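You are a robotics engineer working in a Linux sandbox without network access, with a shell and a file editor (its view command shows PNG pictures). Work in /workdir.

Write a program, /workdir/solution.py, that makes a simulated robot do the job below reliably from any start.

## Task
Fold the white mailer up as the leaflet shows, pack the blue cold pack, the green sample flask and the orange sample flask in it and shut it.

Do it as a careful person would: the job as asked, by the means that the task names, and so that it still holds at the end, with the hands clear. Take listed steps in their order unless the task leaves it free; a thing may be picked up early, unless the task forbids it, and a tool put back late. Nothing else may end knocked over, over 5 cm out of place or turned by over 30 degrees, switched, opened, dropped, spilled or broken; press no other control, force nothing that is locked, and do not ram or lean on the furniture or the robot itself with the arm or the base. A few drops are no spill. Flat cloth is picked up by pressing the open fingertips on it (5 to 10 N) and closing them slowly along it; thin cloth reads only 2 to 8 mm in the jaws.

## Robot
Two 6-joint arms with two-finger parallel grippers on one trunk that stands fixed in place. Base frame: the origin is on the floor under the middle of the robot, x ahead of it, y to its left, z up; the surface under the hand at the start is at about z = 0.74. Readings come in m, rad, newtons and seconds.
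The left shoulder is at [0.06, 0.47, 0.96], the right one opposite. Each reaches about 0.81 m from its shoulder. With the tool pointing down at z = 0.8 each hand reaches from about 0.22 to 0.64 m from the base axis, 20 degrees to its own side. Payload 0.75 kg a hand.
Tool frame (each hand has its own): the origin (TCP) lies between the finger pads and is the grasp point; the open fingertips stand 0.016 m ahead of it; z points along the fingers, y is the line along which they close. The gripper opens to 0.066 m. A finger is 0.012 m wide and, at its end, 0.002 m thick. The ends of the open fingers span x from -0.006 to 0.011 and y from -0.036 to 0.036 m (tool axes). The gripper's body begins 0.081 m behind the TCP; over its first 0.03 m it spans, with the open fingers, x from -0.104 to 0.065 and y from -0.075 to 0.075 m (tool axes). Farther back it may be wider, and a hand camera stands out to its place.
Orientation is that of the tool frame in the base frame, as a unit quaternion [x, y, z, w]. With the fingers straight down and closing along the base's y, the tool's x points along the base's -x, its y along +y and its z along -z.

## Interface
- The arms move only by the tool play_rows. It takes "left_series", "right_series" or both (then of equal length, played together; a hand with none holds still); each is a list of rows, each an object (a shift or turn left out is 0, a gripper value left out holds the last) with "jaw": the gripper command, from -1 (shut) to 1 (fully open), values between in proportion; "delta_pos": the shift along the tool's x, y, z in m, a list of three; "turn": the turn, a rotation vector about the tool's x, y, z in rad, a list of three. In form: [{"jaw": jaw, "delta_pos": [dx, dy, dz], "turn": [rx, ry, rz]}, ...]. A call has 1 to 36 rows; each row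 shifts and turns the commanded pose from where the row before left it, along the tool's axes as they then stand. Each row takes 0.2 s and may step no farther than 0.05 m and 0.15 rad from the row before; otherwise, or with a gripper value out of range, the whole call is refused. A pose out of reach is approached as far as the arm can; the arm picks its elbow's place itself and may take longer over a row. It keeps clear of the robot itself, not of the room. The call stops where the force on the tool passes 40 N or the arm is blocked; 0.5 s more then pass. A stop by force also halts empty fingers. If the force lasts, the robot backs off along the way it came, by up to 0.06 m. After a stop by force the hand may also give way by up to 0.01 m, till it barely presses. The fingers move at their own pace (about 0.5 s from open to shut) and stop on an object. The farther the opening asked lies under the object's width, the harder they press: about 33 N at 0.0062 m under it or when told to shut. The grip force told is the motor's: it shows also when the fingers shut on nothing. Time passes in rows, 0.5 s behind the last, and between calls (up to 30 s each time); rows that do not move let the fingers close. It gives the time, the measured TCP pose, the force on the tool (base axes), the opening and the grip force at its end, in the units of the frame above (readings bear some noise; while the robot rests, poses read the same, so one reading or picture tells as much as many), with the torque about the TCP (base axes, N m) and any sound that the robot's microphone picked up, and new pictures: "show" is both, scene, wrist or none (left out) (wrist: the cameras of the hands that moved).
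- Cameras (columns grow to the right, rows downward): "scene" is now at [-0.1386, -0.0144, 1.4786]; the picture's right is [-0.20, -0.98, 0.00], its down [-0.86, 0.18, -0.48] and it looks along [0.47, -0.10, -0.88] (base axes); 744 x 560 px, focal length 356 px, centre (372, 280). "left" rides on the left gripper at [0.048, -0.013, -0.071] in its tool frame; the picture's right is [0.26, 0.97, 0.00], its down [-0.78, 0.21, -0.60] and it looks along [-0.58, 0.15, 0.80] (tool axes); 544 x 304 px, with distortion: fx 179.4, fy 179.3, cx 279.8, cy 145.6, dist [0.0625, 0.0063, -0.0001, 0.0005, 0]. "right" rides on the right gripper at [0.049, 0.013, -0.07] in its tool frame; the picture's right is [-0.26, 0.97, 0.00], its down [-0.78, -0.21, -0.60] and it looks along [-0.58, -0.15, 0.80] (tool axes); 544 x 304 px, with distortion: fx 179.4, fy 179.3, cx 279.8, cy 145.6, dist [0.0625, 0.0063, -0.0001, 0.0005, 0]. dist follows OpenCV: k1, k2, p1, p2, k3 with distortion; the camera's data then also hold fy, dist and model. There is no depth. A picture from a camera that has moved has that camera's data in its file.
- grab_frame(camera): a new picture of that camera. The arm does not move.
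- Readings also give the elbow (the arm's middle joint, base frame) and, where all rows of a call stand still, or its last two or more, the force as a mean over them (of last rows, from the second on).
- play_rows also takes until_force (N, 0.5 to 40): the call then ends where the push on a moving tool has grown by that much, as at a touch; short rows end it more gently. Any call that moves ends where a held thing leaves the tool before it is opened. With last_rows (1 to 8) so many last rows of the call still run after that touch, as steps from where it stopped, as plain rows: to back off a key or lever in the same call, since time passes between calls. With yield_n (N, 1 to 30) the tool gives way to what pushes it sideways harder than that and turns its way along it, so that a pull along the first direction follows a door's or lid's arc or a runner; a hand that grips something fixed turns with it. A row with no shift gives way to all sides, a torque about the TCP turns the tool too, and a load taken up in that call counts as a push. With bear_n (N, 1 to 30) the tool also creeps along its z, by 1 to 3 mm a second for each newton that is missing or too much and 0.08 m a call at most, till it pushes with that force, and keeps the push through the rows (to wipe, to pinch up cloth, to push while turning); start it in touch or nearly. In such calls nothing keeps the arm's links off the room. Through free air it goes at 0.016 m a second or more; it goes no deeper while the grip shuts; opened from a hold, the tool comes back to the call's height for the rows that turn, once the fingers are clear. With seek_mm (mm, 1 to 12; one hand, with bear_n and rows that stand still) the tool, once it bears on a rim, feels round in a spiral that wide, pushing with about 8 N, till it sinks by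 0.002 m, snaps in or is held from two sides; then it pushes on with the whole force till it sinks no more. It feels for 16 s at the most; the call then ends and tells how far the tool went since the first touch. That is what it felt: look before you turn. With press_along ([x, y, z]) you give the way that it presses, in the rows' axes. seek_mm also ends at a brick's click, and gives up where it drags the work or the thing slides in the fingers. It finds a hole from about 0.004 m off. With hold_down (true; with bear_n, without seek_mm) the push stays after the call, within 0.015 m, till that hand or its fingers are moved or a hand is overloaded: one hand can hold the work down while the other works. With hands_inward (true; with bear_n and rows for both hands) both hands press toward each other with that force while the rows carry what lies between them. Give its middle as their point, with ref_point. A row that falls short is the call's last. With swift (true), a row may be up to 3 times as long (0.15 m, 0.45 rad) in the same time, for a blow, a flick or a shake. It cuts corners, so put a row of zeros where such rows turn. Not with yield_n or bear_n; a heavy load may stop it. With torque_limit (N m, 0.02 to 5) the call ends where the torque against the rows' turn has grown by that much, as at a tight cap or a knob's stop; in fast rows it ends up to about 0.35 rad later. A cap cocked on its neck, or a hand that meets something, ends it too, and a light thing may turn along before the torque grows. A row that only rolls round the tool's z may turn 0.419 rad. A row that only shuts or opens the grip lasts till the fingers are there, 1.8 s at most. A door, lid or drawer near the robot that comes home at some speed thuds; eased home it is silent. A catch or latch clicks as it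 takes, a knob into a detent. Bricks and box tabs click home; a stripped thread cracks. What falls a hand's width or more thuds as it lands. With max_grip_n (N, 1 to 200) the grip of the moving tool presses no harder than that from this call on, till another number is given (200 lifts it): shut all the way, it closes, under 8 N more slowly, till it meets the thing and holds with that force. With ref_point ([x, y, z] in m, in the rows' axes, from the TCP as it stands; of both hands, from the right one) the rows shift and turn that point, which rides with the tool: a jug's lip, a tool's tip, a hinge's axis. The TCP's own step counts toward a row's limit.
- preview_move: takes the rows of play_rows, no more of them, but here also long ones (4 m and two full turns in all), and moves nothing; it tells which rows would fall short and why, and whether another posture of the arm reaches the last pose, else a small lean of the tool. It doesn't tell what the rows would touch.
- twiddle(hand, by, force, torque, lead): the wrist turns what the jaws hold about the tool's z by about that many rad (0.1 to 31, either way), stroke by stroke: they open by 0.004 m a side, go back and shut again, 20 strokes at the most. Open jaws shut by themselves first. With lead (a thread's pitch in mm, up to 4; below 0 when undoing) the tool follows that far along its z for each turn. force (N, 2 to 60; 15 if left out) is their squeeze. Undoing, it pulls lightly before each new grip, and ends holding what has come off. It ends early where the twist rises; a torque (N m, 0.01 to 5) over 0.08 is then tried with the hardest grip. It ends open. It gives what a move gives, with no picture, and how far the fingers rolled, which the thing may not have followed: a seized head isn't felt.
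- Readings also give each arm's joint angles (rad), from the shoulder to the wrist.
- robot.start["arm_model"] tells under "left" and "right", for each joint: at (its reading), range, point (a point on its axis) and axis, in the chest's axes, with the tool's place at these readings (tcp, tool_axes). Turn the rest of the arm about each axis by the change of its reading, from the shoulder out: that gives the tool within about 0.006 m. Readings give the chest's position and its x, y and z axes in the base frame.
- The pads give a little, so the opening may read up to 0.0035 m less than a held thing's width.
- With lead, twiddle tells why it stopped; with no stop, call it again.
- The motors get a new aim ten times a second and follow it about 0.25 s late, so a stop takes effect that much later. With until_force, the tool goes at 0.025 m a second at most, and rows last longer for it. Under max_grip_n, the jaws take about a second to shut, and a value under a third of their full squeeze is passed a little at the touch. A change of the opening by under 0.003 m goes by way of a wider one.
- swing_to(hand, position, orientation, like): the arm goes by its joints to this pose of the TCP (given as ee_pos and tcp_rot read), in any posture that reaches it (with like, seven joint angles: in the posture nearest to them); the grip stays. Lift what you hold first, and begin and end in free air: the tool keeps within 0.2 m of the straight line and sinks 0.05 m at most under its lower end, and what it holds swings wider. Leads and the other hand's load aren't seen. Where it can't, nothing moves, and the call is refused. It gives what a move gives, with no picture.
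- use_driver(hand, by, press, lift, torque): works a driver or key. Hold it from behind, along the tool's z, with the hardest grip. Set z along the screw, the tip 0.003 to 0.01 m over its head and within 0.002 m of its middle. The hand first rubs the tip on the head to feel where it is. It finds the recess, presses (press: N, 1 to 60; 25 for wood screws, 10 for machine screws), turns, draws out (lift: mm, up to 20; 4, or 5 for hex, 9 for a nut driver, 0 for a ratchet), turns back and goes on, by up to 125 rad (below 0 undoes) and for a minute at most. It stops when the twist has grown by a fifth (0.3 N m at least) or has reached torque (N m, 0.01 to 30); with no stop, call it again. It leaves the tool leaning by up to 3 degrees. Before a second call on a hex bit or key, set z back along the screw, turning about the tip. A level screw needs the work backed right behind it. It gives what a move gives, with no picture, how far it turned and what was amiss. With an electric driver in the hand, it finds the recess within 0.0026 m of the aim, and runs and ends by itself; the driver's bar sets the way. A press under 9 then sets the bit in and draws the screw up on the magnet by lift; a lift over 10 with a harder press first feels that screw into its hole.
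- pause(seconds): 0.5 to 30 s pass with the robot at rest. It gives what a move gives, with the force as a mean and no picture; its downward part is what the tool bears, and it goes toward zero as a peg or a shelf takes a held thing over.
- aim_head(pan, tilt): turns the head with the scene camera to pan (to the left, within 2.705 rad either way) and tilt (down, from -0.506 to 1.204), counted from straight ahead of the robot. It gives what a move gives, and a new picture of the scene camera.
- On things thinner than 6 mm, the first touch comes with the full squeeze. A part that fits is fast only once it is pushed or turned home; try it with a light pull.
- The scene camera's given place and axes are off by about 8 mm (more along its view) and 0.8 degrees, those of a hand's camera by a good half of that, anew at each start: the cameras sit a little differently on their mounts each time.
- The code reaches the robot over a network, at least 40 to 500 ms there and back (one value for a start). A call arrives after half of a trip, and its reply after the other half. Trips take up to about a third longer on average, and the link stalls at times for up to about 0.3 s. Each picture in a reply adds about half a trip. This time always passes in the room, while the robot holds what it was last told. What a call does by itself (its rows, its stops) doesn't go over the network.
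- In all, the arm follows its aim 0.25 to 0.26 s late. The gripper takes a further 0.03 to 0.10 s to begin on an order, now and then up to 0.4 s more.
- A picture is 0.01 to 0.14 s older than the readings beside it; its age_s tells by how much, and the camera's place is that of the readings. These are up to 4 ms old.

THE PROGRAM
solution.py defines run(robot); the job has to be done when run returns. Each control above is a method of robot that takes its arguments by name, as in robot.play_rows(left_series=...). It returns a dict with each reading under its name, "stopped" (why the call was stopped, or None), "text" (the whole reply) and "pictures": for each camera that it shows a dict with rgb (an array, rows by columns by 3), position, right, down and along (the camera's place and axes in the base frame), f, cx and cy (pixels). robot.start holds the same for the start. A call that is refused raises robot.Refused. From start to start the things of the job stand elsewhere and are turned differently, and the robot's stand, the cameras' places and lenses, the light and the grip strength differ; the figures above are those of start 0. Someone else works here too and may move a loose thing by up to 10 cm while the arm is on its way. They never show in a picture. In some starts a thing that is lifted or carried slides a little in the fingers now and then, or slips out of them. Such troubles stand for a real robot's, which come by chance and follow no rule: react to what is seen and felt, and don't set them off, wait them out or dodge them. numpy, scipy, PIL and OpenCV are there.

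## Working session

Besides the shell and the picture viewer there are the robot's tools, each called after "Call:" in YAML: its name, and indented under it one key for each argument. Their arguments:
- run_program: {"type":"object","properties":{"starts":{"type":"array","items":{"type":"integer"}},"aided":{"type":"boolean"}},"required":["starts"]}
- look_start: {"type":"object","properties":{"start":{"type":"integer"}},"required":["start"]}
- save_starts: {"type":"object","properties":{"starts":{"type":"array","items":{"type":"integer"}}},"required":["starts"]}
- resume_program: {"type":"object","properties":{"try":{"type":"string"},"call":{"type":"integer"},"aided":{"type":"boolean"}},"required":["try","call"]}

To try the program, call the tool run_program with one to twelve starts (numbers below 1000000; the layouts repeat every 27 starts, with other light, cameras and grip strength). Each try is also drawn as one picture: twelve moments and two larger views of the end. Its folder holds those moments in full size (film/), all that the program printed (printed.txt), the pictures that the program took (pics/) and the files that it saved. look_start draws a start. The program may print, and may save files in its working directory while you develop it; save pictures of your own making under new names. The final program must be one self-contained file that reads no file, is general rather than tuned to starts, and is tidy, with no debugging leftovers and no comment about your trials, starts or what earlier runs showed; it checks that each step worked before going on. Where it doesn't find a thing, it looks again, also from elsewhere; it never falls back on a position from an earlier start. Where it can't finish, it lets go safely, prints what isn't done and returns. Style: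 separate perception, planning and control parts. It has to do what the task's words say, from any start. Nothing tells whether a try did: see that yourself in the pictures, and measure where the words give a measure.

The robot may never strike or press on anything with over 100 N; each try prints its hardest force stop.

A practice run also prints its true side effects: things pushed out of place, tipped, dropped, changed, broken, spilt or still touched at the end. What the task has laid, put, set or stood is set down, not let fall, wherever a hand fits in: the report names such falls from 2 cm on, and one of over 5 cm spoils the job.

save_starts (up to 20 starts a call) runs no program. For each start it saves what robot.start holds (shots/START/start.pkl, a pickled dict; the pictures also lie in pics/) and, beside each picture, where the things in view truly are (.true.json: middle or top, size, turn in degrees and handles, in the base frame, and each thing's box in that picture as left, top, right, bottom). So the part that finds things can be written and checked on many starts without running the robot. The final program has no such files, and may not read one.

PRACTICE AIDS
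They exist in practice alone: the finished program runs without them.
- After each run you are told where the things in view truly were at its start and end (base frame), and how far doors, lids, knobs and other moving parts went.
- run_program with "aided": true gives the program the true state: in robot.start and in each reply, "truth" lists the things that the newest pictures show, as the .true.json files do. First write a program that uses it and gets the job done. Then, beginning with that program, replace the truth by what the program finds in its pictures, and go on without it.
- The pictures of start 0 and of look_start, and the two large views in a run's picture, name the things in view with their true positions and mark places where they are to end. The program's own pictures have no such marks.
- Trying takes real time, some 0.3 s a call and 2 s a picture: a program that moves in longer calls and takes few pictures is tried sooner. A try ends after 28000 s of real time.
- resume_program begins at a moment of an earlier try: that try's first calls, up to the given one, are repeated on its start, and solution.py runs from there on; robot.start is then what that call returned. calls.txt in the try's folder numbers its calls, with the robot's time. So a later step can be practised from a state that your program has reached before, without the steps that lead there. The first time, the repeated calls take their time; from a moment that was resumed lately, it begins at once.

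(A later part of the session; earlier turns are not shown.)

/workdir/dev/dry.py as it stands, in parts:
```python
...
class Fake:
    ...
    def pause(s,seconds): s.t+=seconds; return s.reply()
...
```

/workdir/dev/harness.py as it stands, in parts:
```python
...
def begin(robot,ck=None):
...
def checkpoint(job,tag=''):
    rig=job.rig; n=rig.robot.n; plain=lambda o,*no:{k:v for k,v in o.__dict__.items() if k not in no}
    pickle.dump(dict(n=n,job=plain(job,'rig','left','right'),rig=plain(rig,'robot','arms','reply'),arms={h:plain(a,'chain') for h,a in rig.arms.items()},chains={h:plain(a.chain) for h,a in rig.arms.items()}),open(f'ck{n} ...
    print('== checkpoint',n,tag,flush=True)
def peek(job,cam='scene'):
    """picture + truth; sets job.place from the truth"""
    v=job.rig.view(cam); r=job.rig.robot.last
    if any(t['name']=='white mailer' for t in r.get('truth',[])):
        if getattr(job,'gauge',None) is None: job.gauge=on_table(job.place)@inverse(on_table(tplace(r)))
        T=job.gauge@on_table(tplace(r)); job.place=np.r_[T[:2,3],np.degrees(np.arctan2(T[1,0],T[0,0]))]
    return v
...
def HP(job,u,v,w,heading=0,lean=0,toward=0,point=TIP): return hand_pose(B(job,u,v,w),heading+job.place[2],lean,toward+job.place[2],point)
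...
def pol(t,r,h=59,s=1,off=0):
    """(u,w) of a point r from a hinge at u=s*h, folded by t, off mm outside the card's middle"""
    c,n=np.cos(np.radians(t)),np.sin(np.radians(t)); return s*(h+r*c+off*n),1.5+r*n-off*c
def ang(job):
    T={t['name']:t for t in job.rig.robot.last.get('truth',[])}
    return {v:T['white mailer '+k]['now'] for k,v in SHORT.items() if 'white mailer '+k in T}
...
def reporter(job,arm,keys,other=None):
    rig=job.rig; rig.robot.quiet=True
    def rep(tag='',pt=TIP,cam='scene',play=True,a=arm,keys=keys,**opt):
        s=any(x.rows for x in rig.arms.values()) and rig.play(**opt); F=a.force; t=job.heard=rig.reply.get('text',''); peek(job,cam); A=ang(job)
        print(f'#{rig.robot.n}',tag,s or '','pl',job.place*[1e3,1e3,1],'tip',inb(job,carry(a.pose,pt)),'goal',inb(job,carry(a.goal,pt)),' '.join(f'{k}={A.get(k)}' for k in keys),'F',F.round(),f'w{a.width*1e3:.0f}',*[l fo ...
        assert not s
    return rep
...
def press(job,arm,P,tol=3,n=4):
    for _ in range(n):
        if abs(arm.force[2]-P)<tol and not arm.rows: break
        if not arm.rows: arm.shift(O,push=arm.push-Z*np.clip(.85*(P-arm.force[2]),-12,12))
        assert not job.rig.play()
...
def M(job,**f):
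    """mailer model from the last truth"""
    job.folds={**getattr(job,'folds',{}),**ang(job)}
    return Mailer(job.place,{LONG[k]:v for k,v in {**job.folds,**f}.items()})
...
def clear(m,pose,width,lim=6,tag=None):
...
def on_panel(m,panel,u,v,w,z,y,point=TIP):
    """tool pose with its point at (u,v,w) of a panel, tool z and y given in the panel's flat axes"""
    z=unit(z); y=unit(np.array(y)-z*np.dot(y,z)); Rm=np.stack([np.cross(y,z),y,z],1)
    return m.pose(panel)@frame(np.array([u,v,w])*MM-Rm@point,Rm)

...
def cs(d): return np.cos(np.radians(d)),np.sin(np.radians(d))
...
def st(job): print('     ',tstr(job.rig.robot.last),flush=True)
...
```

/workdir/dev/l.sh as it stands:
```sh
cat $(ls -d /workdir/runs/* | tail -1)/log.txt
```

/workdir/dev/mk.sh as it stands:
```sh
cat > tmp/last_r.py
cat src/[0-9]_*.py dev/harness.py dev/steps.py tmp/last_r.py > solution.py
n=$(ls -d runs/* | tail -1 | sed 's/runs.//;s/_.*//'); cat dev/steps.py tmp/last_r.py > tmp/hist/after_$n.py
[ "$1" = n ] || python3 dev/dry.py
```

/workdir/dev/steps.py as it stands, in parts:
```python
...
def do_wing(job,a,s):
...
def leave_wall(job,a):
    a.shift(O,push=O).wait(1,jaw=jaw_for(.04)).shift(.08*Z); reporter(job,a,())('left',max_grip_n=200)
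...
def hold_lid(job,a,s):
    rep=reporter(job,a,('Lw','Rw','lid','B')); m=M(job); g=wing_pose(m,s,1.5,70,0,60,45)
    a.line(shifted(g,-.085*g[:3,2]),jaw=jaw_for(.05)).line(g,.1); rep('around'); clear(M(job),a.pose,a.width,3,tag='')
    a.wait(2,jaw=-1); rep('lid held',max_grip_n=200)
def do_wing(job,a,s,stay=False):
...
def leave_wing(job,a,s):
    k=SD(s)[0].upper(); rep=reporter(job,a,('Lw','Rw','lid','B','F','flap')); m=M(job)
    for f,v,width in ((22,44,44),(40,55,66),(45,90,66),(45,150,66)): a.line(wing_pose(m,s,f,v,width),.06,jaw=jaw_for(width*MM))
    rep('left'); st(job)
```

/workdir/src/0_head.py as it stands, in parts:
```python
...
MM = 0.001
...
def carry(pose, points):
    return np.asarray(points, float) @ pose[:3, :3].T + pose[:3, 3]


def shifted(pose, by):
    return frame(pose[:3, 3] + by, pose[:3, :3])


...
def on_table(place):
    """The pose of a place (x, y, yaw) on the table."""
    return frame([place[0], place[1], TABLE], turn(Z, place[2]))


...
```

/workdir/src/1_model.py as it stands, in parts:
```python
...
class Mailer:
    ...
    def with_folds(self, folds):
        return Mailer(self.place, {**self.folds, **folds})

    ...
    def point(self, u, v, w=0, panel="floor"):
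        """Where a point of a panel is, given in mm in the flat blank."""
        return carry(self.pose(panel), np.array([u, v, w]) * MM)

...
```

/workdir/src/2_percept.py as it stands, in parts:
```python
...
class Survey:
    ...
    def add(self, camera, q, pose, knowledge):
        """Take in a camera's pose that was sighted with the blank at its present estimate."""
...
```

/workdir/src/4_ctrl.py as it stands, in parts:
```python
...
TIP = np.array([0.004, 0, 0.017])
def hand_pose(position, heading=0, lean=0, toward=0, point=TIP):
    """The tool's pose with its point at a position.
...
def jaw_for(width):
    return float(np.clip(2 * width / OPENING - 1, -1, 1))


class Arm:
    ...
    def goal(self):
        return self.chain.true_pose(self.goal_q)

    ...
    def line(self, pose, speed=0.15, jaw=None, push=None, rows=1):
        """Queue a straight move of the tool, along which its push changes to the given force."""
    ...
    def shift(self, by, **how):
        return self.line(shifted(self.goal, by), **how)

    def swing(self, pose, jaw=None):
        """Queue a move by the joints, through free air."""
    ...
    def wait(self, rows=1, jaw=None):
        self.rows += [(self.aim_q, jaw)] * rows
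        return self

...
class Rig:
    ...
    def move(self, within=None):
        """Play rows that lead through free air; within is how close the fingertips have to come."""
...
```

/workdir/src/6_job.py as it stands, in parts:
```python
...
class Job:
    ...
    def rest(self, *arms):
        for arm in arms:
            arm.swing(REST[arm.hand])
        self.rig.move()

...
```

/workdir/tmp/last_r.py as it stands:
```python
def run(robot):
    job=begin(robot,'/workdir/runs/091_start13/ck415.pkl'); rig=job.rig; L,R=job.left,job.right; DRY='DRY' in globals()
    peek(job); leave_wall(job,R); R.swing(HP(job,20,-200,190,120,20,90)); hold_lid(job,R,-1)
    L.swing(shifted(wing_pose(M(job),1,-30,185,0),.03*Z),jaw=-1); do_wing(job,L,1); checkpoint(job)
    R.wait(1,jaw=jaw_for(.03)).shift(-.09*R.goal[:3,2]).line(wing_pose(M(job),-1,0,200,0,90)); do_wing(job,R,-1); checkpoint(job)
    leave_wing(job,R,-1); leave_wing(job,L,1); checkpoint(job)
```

Call:
resume_program:
  try: "091_start13"
  call: 415
  aided: true

```text
start 13: the program ran to its end; ended at 582 s after 35 calls; force stops 0; side effects: none; picture: runs/092_start13/film.png
truly, at the start (base frame, m): white mailer middle [0.295, -0.243, 0.741], turned -92.0 degrees; blue cold pack middle [0.355, 0.093, 0.748], turned 11.0 degrees; white mailer inside top [0.299, -0.243, 0.743], turned -92.0 degrees; green sample flask middle [0.508, -0.024, 0.749], turned -65.0 degrees; orange sample flask middle [0.545, -0.453, 0.749], turned -124.0 degrees; white mailer right back ear middle [0.386, -0.362, 0.741], turned to 0.0 degrees (shut 90.0, open 0.0); white mailer right lid wing middle [0.482, -0.359, 0.741], turned to 0.0 degrees (shut 90.0, open 0.0); white mailer left inner wall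 middle [0.303, -0.031, 0.741], turned to 0.0 degrees (shut 90.0, open 0.0); white mailer left wall top middle [0.301, -0.071, 0.741], turned to 0.0 degrees (shut 90.0, open 0.0); white mailer left outer wall middle [0.3, -0.112, 0.741], turned to -0.0 degrees (shut 90.0, open 0.0); white mailer right wall top middle [0.289, -0.414, 0.741], turned to 0.0 degrees (shut 90.0, open 0.0); white mailer right outer wall middle [0.291, -0.374, 0.741], turned to -0.0 degrees (shut 90.0, open 0.0); white mailer right inner wall middle [0.288, -0.455, 0.741], turned to 0.0 degrees (shut 90.0, open 0.0); white mailer back wall middle [0.392, -0.246, 0.741], turned to -0.0 degrees (shut 90.0, open 0.0); white mailer lid middle [0.487, -0.249, 0.741], turned to -0.0 degrees (shut 90.0, open 0.0); white mailer left front ear middle [0.204, -0.123, 0.741], turned to -0.0 degrees (shut 90.0, open 0.0)
truly, at the end (base frame, m): white mailer middle [0.334, -0.094, 0.741], turned -89.0 degrees; blue cold pack middle [0.332, -0.059, 0.751], turned 3.0 degrees; white mailer inside top [0.338, -0.094, 0.743], turned -89.0 degrees; green sample flask middle [0.339, -0.124, 0.752], turned 1.0 degrees; orange sample flask middle [0.334, -0.074, 0.769], turned 1.0 degrees; white mailer right lid wing middle [0.382, -0.171, 0.878], turned to 97.7 degrees (shut 90.0, open 0.0); white mailer left lid wing middle [0.379, -0.018, 0.877], turned to 103.6 degrees (shut 90.0, open 0.0); white mailer right wall top middle [0.335, -0.184, 0.817], turned to 83.3 degrees (shut 90.0, open 0.0); white mailer left wall top middle [0.332, -0.004, 0.817], turned to 84.4 degrees (shut 90.0, open 0.0); white mailer right back ear middle [0.37, -0.183, 0.779], turned to 89.5 degrees (shut 90.0, open 0.0); white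 mailer right outer wall middle [0.335, -0.187, 0.779], turned to 89.6 degrees (shut 90.0, open 0.0); white mailer left outer wall middle [0.332, 0.0, 0.779], turned to 89.6 degrees (shut 90.0, open 0.0); white mailer right inner wall middle [0.335, -0.18, 0.78], turned to 96.1 degrees (shut 90.0, open 0.0); white mailer left inner wall middle [0.332, -0.007, 0.78], turned to 95.1 degrees (shut 90.0, open 0.0); white mailer lid middle [0.408, -0.092, 0.873], turned to -6.9 degrees (shut 90.0, open 0.0); white mailer right front ear middle [0.299, -0.185, 0.78], turned to 89.5 degrees (shut 90.0, open 0.0)
truly, parts that move: white mailer right back ear turns from 90 (shut) to 0 (open) degrees: 0 at the start, 0 to 89.5 on the way, 89.5 at the end; white mailer right lid wing turns from 90 (shut) to 0 (open) degrees: 0 at the start, -0.8 to 172 on the way, 97.7 at the end; white mailer left inner wall turns from 90 (shut) to 0 (open) degrees: 0 at the start, 0 to 95.1 on the way, 95.1 at the end; white mailer left wall top turns from 90 (shut) to 0 (open) degrees: 0 at the start, 0 to 84.4 on the way, 84.4 at the end; white mailer left outer wall turns from 90 (shut) to 0 (open) degrees: -0 at the start, -0 to 89.6 on the way, 89.6 at the end; white mailer right wall top turns from 90 (shut) to 0 (open) degrees: 0 at the start, 0 to 84.6 on the way, 83.3 at the end; white mailer right outer wall turns from 90 (shut) to 0 (open) degrees: -0 at the start, -0 to 89.9 on the way, 89.6 at the end; white mailer right inner wall turns from 90 (shut) to 0 (open) degrees: 0 at the start, 0 to 96.1 on the way, 96.1 at the end
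```

```bash
cd /workdir; sh dev/l.sh | grep -v '^{' | cut -c1-200
```

```text
#416 t0 grab scene base [0.331, -0.093, 0.742] yaw 0 tilt 0 | F=84 B=86 LFe=90 Lo=90 Lt=84 Li=95 Ro=90 Rt=84 Ri=96 lid=-5 Rw=-1 
#418 left  pl [336.4 -91.2   0.1] tip [-11.8 -88.4 129.7] goal [-13.5 -88.2 130. ]  F [ 0. -0. -6.] w40
#420 around  pl [336.4 -91.2   0.1] tip [ 69.5 -70.7 134.8] goal [ 71.  -70.  135.9] Lw=9.1 Rw=-0.8 lid=-5.0 B=86.5 F [-8. -4.  1.] w50
   clear  
#422 lid held  pl [336.4 -91.2   0.1] tip [ 71.1 -70.5 134.5] goal [ 71.  -70.  135.9] Lw=9.1 Rw=-0.8 lid=-4.8 B=86.5 F [-6. -2.  1.] w2
#424 (-30, 130)  pl [336.4 -91.2   0.1] tip [ 99.2 130.2 127.5] goal [101.2 130.  126.5] Lw=9.1 lid=-4.8 B=86.5 F=None flap=0.5 F [-8.  6.  2.] w0
   clear  
#426 (24, 121)  pl [335.7 -91.2   0.4] tip [ 56.1 125.  133.3] goal [ 49.1 120.7 134.2] Lw=28.8 lid=-4.7 B=None F=None flap=0.5 F [10. -6. -5.] w10
   clear  f-/left wing -1
#428 (45, 88)  pl [330.7 -92.6   2.2] tip [ 42.   94.1 136.3] goal [ 36.   88.  137.3] Lw=77.8 lid=-5.3 B=None F=None flap=0.5 F [-8. 11.  2.] w66
   clear  f-/left wing 0
#430 (35, 48)  pl [333.4 -91.7   1.4] tip [ 42.4  51.3 134.2] goal [ 41.   47.5 135.8] Lw=142.6 lid=-5.3 B=86.5 F=None flap=0.5 F [-10.  11.   1.] w66
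   clear  
#432 (1.5, 44)  pl [336.5 -89.1  -0.4] tip [ 67.5  41.9 129.5] goal [ 69.6  42.4 131. ] Lw=172.0 lid=-4.8 B=86.5 F=None flap=0.5 F [-7.  6.  1.] w9
   clear  f+/lid -1; f+/flap -1; f+/left wing -1; f-/left wing 0
#434 (1.5, 44)  pl [336.5 -89.1  -0.4] tip [ 67.6  41.8 129.4] goal [ 69.6  42.4 131. ] Lw=172.0 lid=-4.8 B=86.5 F=None flap=0.5 F [-6.  7.  1.] w8
   clear  f+/lid -1; f+/flap -1; f+/left wing -1; f-/left wing -0
== checkpoint 434 
#436 (-30, 130)  pl [337.1 -90.3   0.4] tip [  97.6 -129.6  128. ] goal [  98.9 -130.   126.5] Rw=-0.8 lid=-5.0 B=86.5 F=None flap=0.5 F [-8. -3.  2.] w0
   clear  
#438 (24, 121)  pl [336.4 -90.2   0.1] tip [  51.1 -122.2  135.2] goal [  46.9 -120.2  134.2] Rw=34.4 lid=-4.9 B=86.5 F=None flap=0.5 F [11.  2. -3.] w10
   clear  f+/right wing -1
#440 (45, 88)  pl [335.4 -89.7  -0.5] tip [ 28.8 -89.9 137.5] goal [ 28.3 -87.3 137.3] Rw=86.0 lid=-5.4 B=86.5 F=None flap=0.5 F [-8. -5.  3.] w66
   clear  f+/right wing -0
#442 (35, 48)  pl [336.5 -90.4   0.5] tip [ 35.7 -49.3 135. ] goal [ 36.2 -47.3 135.8] Rw=136.4 lid=-5.6 B=86.5 F=None flap=0.5 F [-8. -5.  2.] w66
   clear  f+/right wing 0
#444 (1.5, 44)  pl [338.4 -91.3   1.2] tip [ 69.4 -45.5 130.1] goal [ 66.9 -43.7 131. ] Rw=172.0 lid=-5.6 B=86.5 F=None flap=0.5 F [ 2. -2.  1.] w8
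   clear  f+/right wing -0; f-/lid -1; f-/flap -1; f-/right wing -1
#446 (1.5, 44)  pl [338.4 -91.3   1.2] tip [ 69.3 -45.6 130. ] goal [ 66.9 -43.7 131. ] Rw=172.0 lid=-5.6 B=86.5 F=None flap=0.5 F [ 1. -1.  1.] w8
   clear  f+/right wing -0; f-/lid -1; f-/flap -0; f-/right wing -1
== checkpoint 446 
#448 left  pl [338.4 -91.3   1.3] tip [  61.6 -148.5  133.2] goal [  60.4 -150.1  132.6] Lw=172.0 Rw=97.8 lid=-5.7 B=86.5 F=None flap=0.5 F [ 8.  3. -3.] w66
      base [0.333, -0.093, 0.741] yaw 1 tilt 0 | B=86 LBe=90 Lo=90 Lt=84 Li=95 Ro=90 Rt=83 lid=-6 Lw=172 Rw=98 flap=0
#450 left  pl [339.  -92.2   1. ] tip [ 60.3 151.6 133.2] goal [ 59.2 151.2 132.6] Lw=103.6 Rw=97.7 lid=-6.9 B=None F=None flap=None F [ 8. -7. -3.] w66
      base [0.334, -0.094, 0.741] yaw 1 tilt 0 | LFe=90 LBe=90 Lo=90 Lt=84 Li=95 Ro=90 Rt=83 Ri=96 lid=-7 Lw=104 Rw=98
== checkpoint 450 
```

```bash
cd /workdir; cat >> dev/steps.py <<'E'
def crease_flap(job,a,top=108):
    rep=reporter(job,a,('flap','lid','B','Lw','Rw')); m=M(job)
    def at(t,r=46,v=-35): return hand_pose(m.with_folds({'flap':t}).point(249+r,v,-4,'flap'),m.place[2]+90,55,m.place[2]+90)
    a.line(at(-35,50,-170),jaw=-1).line(at(-35,50)); rep('behind'); clear(M(job),a.pose,0,8,tag='')
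    t0=-35
    for t in (30,75,top):
        for tt in np.linspace(t0,t,5)[1:]: a.line(at(tt),.08)
        t0=t; rep(t); clear(M(job),a.pose,0,2,tag='')
    a.line(at(80),.08).line(at(45,55),.08).line(at(20,70)); rep('rest')
def lid_uw(t,a,off=0,B=88):
    """(u,w) of a point a along the lid tilted t from upright, off outside it"""
    c,n=cs(t); hb=pol(B,75); return hb[0]-a*n+off*c,hb[1]+a*c+off*n
def push_lid(job,a,top=60):
    rep=reporter(job,a,('flap','lid','B','Lw','Rw')); pl=job.place.copy()
    def at(t,r=92): u,w=lid_uw(t,r,5); return hand_pose(carry(on_table(pl),np.array([u,-10,w])*MM),pl[2]+90,20,pl[2]+90)
    a.line(shifted(at(-28),.09*Z)).line(at(-28)); rep('behind'); clear(M(job),a.pose,0,8,tag=''); t0=-28
    for t in (10,30,top):
        for tt in np.linspace(t0,t,5)[1:]: a.line(at(tt),.08)
        t0=t; rep(t); clear(M(job),a.pose,0,2,tag='')
    a.line(at(45),.08).line(at(25),.08).shift(.05*Z); rep('rest')
def vee(pl,front,rear,v=-10):
    """pose with the two fingertips at (u,w) points"""
    d=np.subtract(rear,front); c=np.add(front,rear)/2; return hand_pose(carry(on_table(pl),np.array([c[0],v,c[1]])*MM),pl[2]+90,np.degrees(np.arctan2(d[1],d[0])),pl[2]),jaw_for(np.hypot(*d)*MM)
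def flap_uw(t,f,r,off=2): c,n=cs(t+f); u,w=lid_uw(t,115); return u-r*n+off*c,w+r*c+off*n
def tuck(job,a):
    rep=reporter(job,a,('flap','lid','B','F','Lw','Rw')); pl=job.place.copy()
    def go(*pts,tag='',**o):
        for f,r in pts: p,j=vee(pl,f,r); a.line(p,.05,jaw=j,rows=2)
        rep(tag,**o); print('        want',np.round([*f,*r]),'width',round(np.hypot(*np.subtract(f,r)))); clear(M(job),a.pose,a.width,1,tag='')
    f,r=flap_uw(42,66,45),lid_uw(42,80,2); r=np.add(f,66*np.array(cs(10)))
    p,j=vee(pl,f,r); a.line(shifted(p,.06*Z),jaw=1); rep('above')
    go((f,r),tag='down')
    for t,ph,rf,rr in ((44,80,42,87),(45,95,40,84),(46,112,38,82)): go((flap_uw(t,ph,rf),lid_uw(t,rr,2)),tag=(t,ph))
    for t in (56,68): go((flap_uw(t,112,38),lid_uw(t,82,2)),tag=(t,112))
    checkpoint(job)
    r=lid_uw(70,84,2); go((np.subtract(r,66*np.array(cs(5))),r),tag='open')
    for t in (80,90): r=lid_uw(t,92,2); go((np.subtract(r,66*np.array(cs(-8))),r),tag=t)
    press(job,a,12); rep('pressed'); a.shift(O,push=O).shift(.06*Z,speed=.03); rep('off'); job.rig.robot.pause(seconds=5); rep('later'); st(job)
E
cat > tmp/r.py <<'E'
def run(robot):
    job=begin(robot,'/workdir/runs/092_start13/ck446.pkl'); rig=job.rig; L,R=job.left,job.right; DRY='DRY' in globals()
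    peek(job); leave_wing(job,R,-1); R.shift(.09*Z-.02*Y); crease_flap(job,R); leave_wing(job,L,1); job.rest(L); checkpoint(job)
    push_lid(job,R); checkpoint(job); tuck(job,R)
E
sh dev/mk.sh < tmp/r.py; grep want tmp/dry/log.txt
```

```text
dry ok, sim s 49
        want [-59. 150.   6. 161.] width 66
        want [-54. 137.   3. 140.] width 57
        want [-47. 128.   4. 137.] width 51
        want [-37. 122.   4. 135.] width 43
        want [-44. 104.  -5. 124.] width 43
        want [-47.  82. -14. 109.] width 43
        want [-82. 101. -17. 107.] width 66
        want [-94. 104. -29.  94.] width 66
        want [-96.  88. -30.  78.] width 66
```

Call:
resume_program:
  try: "092_start13"
  call: 446
  aided: true

```text
start 13: the program ran to its end; ended at 639 s after 53 calls; force stops 0; side effects: sample box flap is still touched; picture: runs/093_start13/film.png
truly, at the start (base frame, m): white mailer middle [0.295, -0.243, 0.741], turned -92.0 degrees; blue cold pack middle [0.355, 0.093, 0.748], turned 11.0 degrees; white mailer inside top [0.299, -0.243, 0.743], turned -92.0 degrees; green sample flask middle [0.508, -0.024, 0.749], turned -65.0 degrees; orange sample flask middle [0.545, -0.453, 0.749], turned -124.0 degrees; white mailer right back ear middle [0.386, -0.362, 0.741], turned to 0.0 degrees (shut 90.0, open 0.0); white mailer right lid wing middle [0.482, -0.359, 0.741], turned to 0.0 degrees (shut 90.0, open 0.0); white mailer left inner wall middle [0.303, -0.031, 0.741], turned to 0.0 degrees (shut 90.0, open 0.0); white mailer left wall top middle [0.301, -0.071, 0.741], turned to 0.0 degrees (shut 90.0, open 0.0); white mailer left outer wall middle [0.3, -0.112, 0.741], turned to -0.0 degrees (shut 90.0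, open 0.0); white mailer right wall top middle [0.289, -0.414, 0.741], turned to 0.0 degrees (shut 90.0, open 0.0); white mailer right outer wall middle [0.291, -0.374, 0.741], turned to -0.0 degrees (shut 90.0, open 0.0); white mailer right inner wall middle [0.288, -0.455, 0.741], turned to 0.0 degrees (shut 90.0, open 0.0); white mailer back wall middle [0.392, -0.246, 0.741], turned to -0.0 degrees (shut 90.0, open 0.0); white mailer lid middle [0.487, -0.249, 0.741], turned to -0.0 degrees (shut 90.0, open 0.0); white mailer left front ear middle [0.204, -0.123, 0.741], turned to -0.0 degrees (shut 90.0, open 0.0)
truly, at the end (base frame, m): white mailer middle [0.309, -0.099, 0.741], turned -101.0 degrees; blue cold pack middle [0.31, -0.064, 0.751], turned -8.0 degrees; white mailer inside top [0.313, -0.1, 0.743], turned -101.0 degrees; green sample flask middle [0.304, -0.131, 0.752], turned -10.0 degrees; orange sample flask middle [0.313, -0.08, 0.769], turned -9.0 degrees; white mailer tuck flap middle [0.237, -0.086, 0.883], turned to 19.8 degrees (shut 90.0, open 0.0); white mailer lid middle [0.317, -0.101, 0.847], turned to 57.5 degrees (shut 90.0, open 0.0); white mailer front wall middle [0.247, -0.088, 0.778], turned to 83.5 degrees (shut 90.0, open 0.0); white mailer right lid wing middle [0.289, -0.175, 0.823], turned to 97.6 degrees (shut 90.0, open 0.0); white mailer right wall top middle [0.292, -0.188, 0.817], turned to 83.1 degrees (shut 90.0, open 0.0); white mailer left wall top middle [0.325, -0.011, 0.817], turned to 84.2 degrees (shut 90.0, open 0.0); white mailer right front ear middle [0.256, -0.181, 0.78], turned to 89.6 degrees (shut 90.0, open 0.0); white mailer left front ear middle [0.289, -0.004, 0.78], turned to 89.7 degrees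 (shut 90.0, open 0.0); white mailer right inner wall middle [0.293, -0.184, 0.78], turned to 96.3 degrees (shut 90.0, open 0.0); white mailer left inner wall middle [0.325, -0.014, 0.78], turned to 95.2 degrees (shut 90.0, open 0.0); white mailer right outer wall middle [0.292, -0.191, 0.779], turned to 89.7 degrees (shut 90.0, open 0.0)
truly, parts that move: white mailer right back ear turns from 90 (shut) to 0 (open) degrees: 0 at the start, 0 to 0 on the way, 0 at the end; white mailer right lid wing turns from 90 (shut) to 0 (open) degrees: 0 at the start, -0.8 to 172 on the way, 97.6 at the end; white mailer left inner wall turns from 90 (shut) to 0 (open) degrees: 0 at the start, 0 to 95.2 on the way, 95.2 at the end; white mailer left wall top turns from 90 (shut) to 0 (open) degrees: 0 at the start, 0 to 84.4 on the way, 84.2 at the end; white mailer left outer wall turns from 90 (shut) to 0 (open) degrees: -0 at the start, -0 to 89.7 on the way, 89.7 at the end; white mailer right wall top turns from 90 (shut) to 0 (open) degrees: 0 at the start, 0 to 84.2 on the way, 83.1 at the end; white mailer right outer wall turns from 90 (shut) to 0 (open) degrees: -0 at the start, -0 to 89.9 on the way, 89.7 at the end; white mailer right inner wall turns from 90 (shut) to 0 (open) degrees: 0 at the start, 0 to 96.3 on the way, 96.3 at the end
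```

```bash
cd /workdir; sh dev/l.sh | grep -v '^{' | cut -c1-200
```

```text
#447 t0 grab scene base [0.333, -0.093, 0.741] yaw 1 tilt 0 | B=86 LBe=90 Lt=84 Li=95 Ro=90 Rt=83 Ri=96 lid=-6 Lw=172 Rw=172 flap=0 
#449 left  pl [338.6 -91.4   1.6] tip [  60.2 -149.3  133. ] goal [  59.4 -150.3  132.6] Lw=172.0 Rw=98.2 lid=-5.7 B=86.5 F=None flap=0.5 F [ 8.  2. -5.] w66
      base [0.333, -0.093, 0.741] yaw 1 tilt 0 | B=86 LBe=90 Lo=90 Lt=84 Li=95 Ro=90 Rt=83 lid=-6 Lw=172 Rw=98 flap=0
#451 behind  pl [338.3 -91.3   1.2] tip [119.3 -34.5 220.7] goal [121.2 -34.4 221.9] flap=0.5 lid=-5.7 B=86.5 Lw=172.0 Rw=98.1 F [-8. -4.  0.] w0
   clear  f+/flap 5
#453 30  pl [335.4 -92.2  -1.1] tip [ 84.9 -38.1 234.1] goal [ 75.5 -30.9 234.8] flap=10.6 lid=-1.5 B=86.5 Lw=172.0 Rw=98.1 F [12.  2. -0.] w0
   clear  f+/flap -1
#455 75  pl [334.5 -91.1  -2.2] tip [ 58.1 -36.9 221.6] goal [ 48.6 -32.2 213.8] flap=39.2 lid=0.0 B=86.5 Lw=172.0 Rw=98.1 F [9. 1. 3.] w0
   clear  f+/flap -1
#457 108  pl [335.5 -91.1  -2.2] tip [ 58.7 -34.6 210.3] goal [ 41.1 -32.7 188.3] flap=52.5 lid=-1.3 B=86.5 Lw=172.0 Rw=98.1 F [ 6. -2. 19.] w0
   clear  f+/flap -1; f-/flap 0
#459 rest  pl [334.3 -93.4   0.5] tip [ 78.7 -32.2 258. ] goal [ 79.2 -31.7 259.7] flap=25.2 lid=-4.3 B=86.7 Lw=172.0 Rw=98.1 F [-8. -3. -1.] w0
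#461 left  pl [334.4 -94.2   0.1] tip [ 58.3 151.  132.6] goal [ 57.5 151.3 132.5] Lw=103.6 Rw=98.0 lid=-5.9 B=86.7 F=None flap=25.1 F [ 8. -7. -3.] w65
      base [0.329, -0.096, 0.741] yaw 0 tilt 0 | B=87 LFe=90 LBe=90 Lo=90 Lt=84 Li=95 Rt=83 lid=-6 Lw=104 Rw=98 flap=25
== checkpoint 462 
#464 behind  pl [334.5 -94.4   0.5] tip [112.6 -10.2 164.1] goal [109.  -10.7 155.3] flap=50.0 lid=-13.2 B=86.7 Lw=103.6 Rw=98.0 F [ 3.  1. 12.] w0
   clear  f+/lid 1; f+/flap 0; rail/flap -1
#466 10  pl [327.4 -94.7  -0.5] tip [ 62.2 -10.5 168.2] goal [ 57.7  -9.  167.9] flap=25.9 lid=10.0 B=86.7 Lw=103.4 Rw=98.0 F [10.  6.  0.] w0
   clear  f+/lid -1; f+/flap -1; rail/flap -1
#468 30  pl [317.4 -94.4  -3.7] tip [ 42.3  -8.8 160.6] goal [ 37.4  -7.5 158.6] flap=25.1 lid=13.7 B=91.0 Lw=103.3 Rw=97.9 F [9. 6. 1.] w0
   clear  f+/lid -1; f+/flap -1; rail/flap -1
#470 60  pl [293.4 -93.1  -9.2] tip [ 33.6  -6.9 132.4] goal [ 26.9  -7.  126.8] flap=30.4 lid=None B=91.0 Lw=103.1 Rw=97.7 F [4. 1. 5.] w0
   clear  f+/lid -1; f+/flap -1; f-/lid -1; rail/flap -1; cube/flap 0
#472 rest  pl [286.2 -94.  -13. ] tip [ 76.8   5.9 209.3] goal [ 75.8   7.1 211.9] flap=25.8 lid=8.9 B=91.0 Lw=103.0 Rw=97.7 F [ 0.  0. -4.] w0
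== checkpoint 472 
#474 above  pl [284.4 -93.4 -12.9] tip [-22.6  -8.8 215.6] goal [-24.4 -10.2 215.7] flap=28.7 lid=None B=91.0 F=83.5 Lw=103.0 Rw=97.7 F [-3. -8. -1.] w66
#476 down  pl [286.6 -94.4 -12.9] tip [-26.1  -8.4 156.7] goal [-26.8  -9.7 155.6] flap=35.5 lid=49.5 B=91.0 F=83.5 Lw=None Rw=None F [-0.  1.  6.] w66
        want [-59. 150.   6. 161.] width 66
   clear  f+/flap -1
#478 (44, 80)  pl [294.3 -95.8 -12.1] tip [-34.1  -8.5 139.5] goal [-34.3  -9.6 138.9] flap=34.3 lid=55.7 B=91.0 F=83.5 Lw=None Rw=None F [-4. -4.  3.] w57
        want [-54. 137.   3. 140.] width 57
   clear  f+/flap -0
#480 (45, 95)  pl [303.4 -96.3 -11.7] tip [-39.8  -9.2 133.3] goal [-39.2 -10.8 132.8] flap=33.5 lid=60.5 B=91.0 F=83.5 Lw=None Rw=None F [-0.  2.  4.] w51
        want [-47. 128.   4. 137.] width 51
   clear  f+/flap -1
#482 (46, 112)  pl [313.  -97.7 -10.2] tip [-44.8  -9.2 128.5] goal [-44.1 -10.3 128.4] flap=32.0 lid=63.9 B=91.0 F=83.5 Lw=None Rw=None F [-1.  1.  4.] w43
        want [-37. 122.   4. 135.] width 43
   clear  f+/flap -0
#484 (56, 112)  pl [314.4 -98.  -10.4] tip [-50.4  -9.2 113.8] goal [-53.3 -10.1 114. ] flap=30.9 lid=72.6 B=None F=83.5 Lw=None Rw=None F [0. 1. 6.] w43
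        want [-44. 104.  -5. 124.] width 43
   clear  f+/flap -1
#486 (68, 112)  pl [314.4 -98.  -10.4] tip [-55.7  -9.2  95.3] goal [-59.2  -9.9  95.3] flap=30.2 lid=82.7 B=None F=83.5 Lw=None Rw=None F [0. 0. 4.] w43
        want [-47.  82. -14. 109.] width 43
   clear  f+/flap -1
== checkpoint 486 
#488 open  pl [314.7 -97.9 -10.2] tip [-73.7  -9.7 103. ] goal [-78.6  -8.7 104.2] flap=27.2 lid=71.2 B=None F=83.5 Lw=None Rw=None F [-0.  1. -5.] w66
        want [-82. 101. -17. 107.] width 66
   clear  f+/flap -1; f-/lid -1
#490 80  pl [314.4 -97.7 -10.4] tip [-83.2  -9.1  98.3] goal [-90.1  -8.6  99. ] flap=25.6 lid=79.0 B=None F=83.5 Lw=None Rw=None F [-3. -8.  2.] w66
        want [-94. 104. -29.  94.] width 66
   clear  f-/lid -1
#492 90  pl [314.4 -97.5 -10.5] tip [-85.   -8.5  83.9] goal [-91.8  -9.   83. ] flap=20.7 lid=86.6 B=None F=83.5 Lw=None Rw=None F [ 2. -1.  7.] w66
        want [-96.  88. -30.  78.] width 66
   clear  f-/lid -0
#495 pressed  pl [314.4 -97.5 -10.5] tip [-84.9  -8.9  82. ] goal [-91.8  -9.   83. ] flap=11.9 lid=87.5 B=None F=83.5 Lw=None Rw=None F [ 1.  1. 10.] w66
#497 off  pl [314.4 -97.7 -10.4] tip [-88.9  -9.5 139.9] goal [-91.9  -8.6 143.1] flap=19.8 lid=58.2 B=None F=83.5 Lw=None Rw=None F [ 1. -1. -4.] w66
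#499 later  pl [314.4 -97.7 -10.4] tip [-88.9  -9.5 139.9] goal [-91.9  -8.6 143.1] flap=19.8 lid=57.5 B=None F=83.5 Lw=None Rw=None F [ 1. -1. -4.] w66
      base [0.309, -0.099, 0.741] yaw -11 tilt 0 | F=84 LFe=90 RFe=90 Lo=90 Lt=84 Li=95 Ro=90 Rt=83 Ri=96 lid=58 flap=20
```

```bash
cd /workdir; cat >> dev/steps.py <<'E'
def wing_pose(m,s,f,v,width,a=50,lean=56):
    c,n=cs(lean); return on_panel(m,'lid',134+a,s*v,1.5+f,(-c,-s*n,0),-s*Z,TIP-s*Y*width*MM/2)
def lid_uw(t,a,off=0,B=87):
    c,n=cs(t); hb=pol(B,75); return hb[0]-a*n+off*c,hb[1]+a*c+off*n
def vee(pl,front,rear,v=-15):
    d=np.subtract(rear,front); c=np.add(front,rear)/2; return hand_pose(carry(on_table(pl),np.array([c[0],v,c[1]])*MM),pl[2]-90,np.degrees(np.arctan2(d[1],d[0])),pl[2]),jaw_for(np.hypot(*d)*MM)
def tuck(job,a,b):
    rep=reporter(job,a,('flap','lid','B','F','Lw','Rw')); pl=job.place.copy(); A=ang(job); t0=A.get('lid',-5)+A.get('B',86.5)-90
    def go(*pts,tag='',speed=.06,**o):
        for f,r in pts: p,j=vee(pl,f,r); a.line(p,speed,jaw=j,rows=2)
        rep(tag,**o); print('        want',np.round([*f,*r]),'width',round(np.hypot(*np.subtract(f,r)))); clear(M(job),a.pose,a.width,1,tag='')
    def fr(t,ph,r,lean,width): f=flap_uw(t,ph,r); return f,np.add(f,max(width,.1)*np.array(cs(lean)))
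    p,j=vee(pl,*fr(t0,-30,50,0,0)); a.swing(shifted(p,-.14*Y),jaw=-1).line(p); rep('behind')
    go(fr(t0,0,48,0,0),fr(t0,25,48,0,10),fr(t0,55,47,-5,45),tag=55)
    go(fr(t0,85,45,-15,66),fr(t0,105,43,-20,62),tag=105)
    go((flap_uw(t0,108,41),lid_uw(t0,88,2)),tag='vee')
    leave_wing(job,b,1); job.rest(b); checkpoint(job)
    for t in (15,32,46,56,68): go((flap_uw(t,108,39),lid_uw(t,np.interp(t,(0,46),(87,84)),1)),tag=(t,108))
    checkpoint(job)
    r=lid_uw(70,84,2); go((np.subtract(r,66*np.array(cs(5))),r),tag='open')
    for t in (80,90): r=lid_uw(t,92,2); go((np.subtract(r,66*np.array(cs(-8))),r),tag=t)
    press(job,a,12); rep('pressed'); a.shift(O,push=O).shift(.06*Z,speed=.03); rep('off'); job.rig.robot.pause(seconds=5); rep('later'); st(job)
E
cat > tmp/r.py <<'E'
def run(robot):
    job=begin(robot,'/workdir/runs/091_start13/ck415.pkl'); rig=job.rig; L,R=job.left,job.right; DRY='DRY' in globals()
    job.folds=dict(B=86,F=84,lid=-5,Lo=90,Lt=85,Li=95,Ro=90,Rt=85,Ri=95,LFe=90,RFe=90,LBe=90,RBe=90)
    peek(job); leave_wall(job,R); R.swing(HP(job,20,-200,190,120,20,90)); hold_lid(job,R,-1)
    L.swing(shifted(wing_pose(M(job),1,-30,185,0),.03*Z),jaw=-1); do_wing(job,L,1)
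    R.wait(1,jaw=jaw_for(.03)).shift(-.09*R.goal[:3,2]).line(wing_pose(M(job),-1,0,200,0,90)); do_wing(job,R,-1)
    leave_wing(job,R,-1); R.shift(.09*Z-.03*Y); rig.move(); checkpoint(job); tuck(job,R,L)
E
sh dev/mk.sh < tmp/r.py; grep want tmp/dry/log.txt
```

```text
                               ~~^^^^^^^^^^^^^^^^^^^^^^^^^^^^^^^^^^^^^^^^^^^^^^^^^^^^^^^^^^^^^^^^^^^^^^^^^
  File "solution.py", line 1463, in go
    for f,r in pts: p,j=vee(pl,f,r); a.line(p,speed,jaw=j,rows=2)
                                     ~~~~~~^^^^^^^^^^^^^^^^^^^^^^
  File "solution.py", line 570, in line
    raise Trouble(f"the {self.hand} hand cannot reach {pose[:3, 3].round(3)}")
sol.Trouble: the right hand cannot reach [ 0.3 -0.1  0.9]

        want [ 47. 224.  92. 220.] width 45
        want [ 37. 187.  95. 166.] width 62
        want [ 39. 185.  78. 163.] width 45
        want [ -1. 168.  42. 160.] width 43
        want [-25. 145.  19. 149.] width 44
        want [-39. 122.   3. 135.] width 44
```

```bash
cd /workdir; ls; wc -l src/* dev/*.py; cat tmp/r.py
```

```text
dev
pics
runs
shots
solution.py
src
start0
tmp
    88 src/0_head.py
   100 src/1_model.py
   205 src/2_percept.py
    76 src/3_kin.py
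   198 src/4_ctrl.py
    16 src/5_plan.py
    36 src/6_job.py
    64 dev/design.py
    33 dev/dry.py
    55 dev/exp_lib.py
    52 dev/fingfit.py
    47 dev/flatfit.py
   266 dev/harness.py
    23 dev/kin.py
    17 dev/lib0.py
    19 dev/mont.py
    14 dev/off.py
   490 dev/steps.py
  1799 total
def run(robot):
    job=begin(robot,'/workdir/runs/091_start13/ck415.pkl'); rig=job.rig; L,R=job.left,job.right; DRY='DRY' in globals()
    job.folds=dict(B=86,F=84,lid=-5,Lo=90,Lt=85,Li=95,Ro=90,Rt=85,Ri=95,LFe=90,RFe=90,LBe=90,RBe=90)
    peek(job); leave_wall(job,R); R.swing(HP(job,20,-200,190,120,20,90)); hold_lid(job,R,-1)
    L.swing(shifted(wing_pose(M(job),1,-30,185,0),.03*Z),jaw=-1); do_wing(job,L,1)
    R.wait(1,jaw=jaw_for(.03)).shift(-.09*R.goal[:3,2]).line(wing_pose(M(job),-1,0,200,0,90)); do_wing(job,R,-1)
    leave_wing(job,R,-1); R.shift(.09*Z-.03*Y); rig.move(); checkpoint(job); tuck(job,R,L)
```

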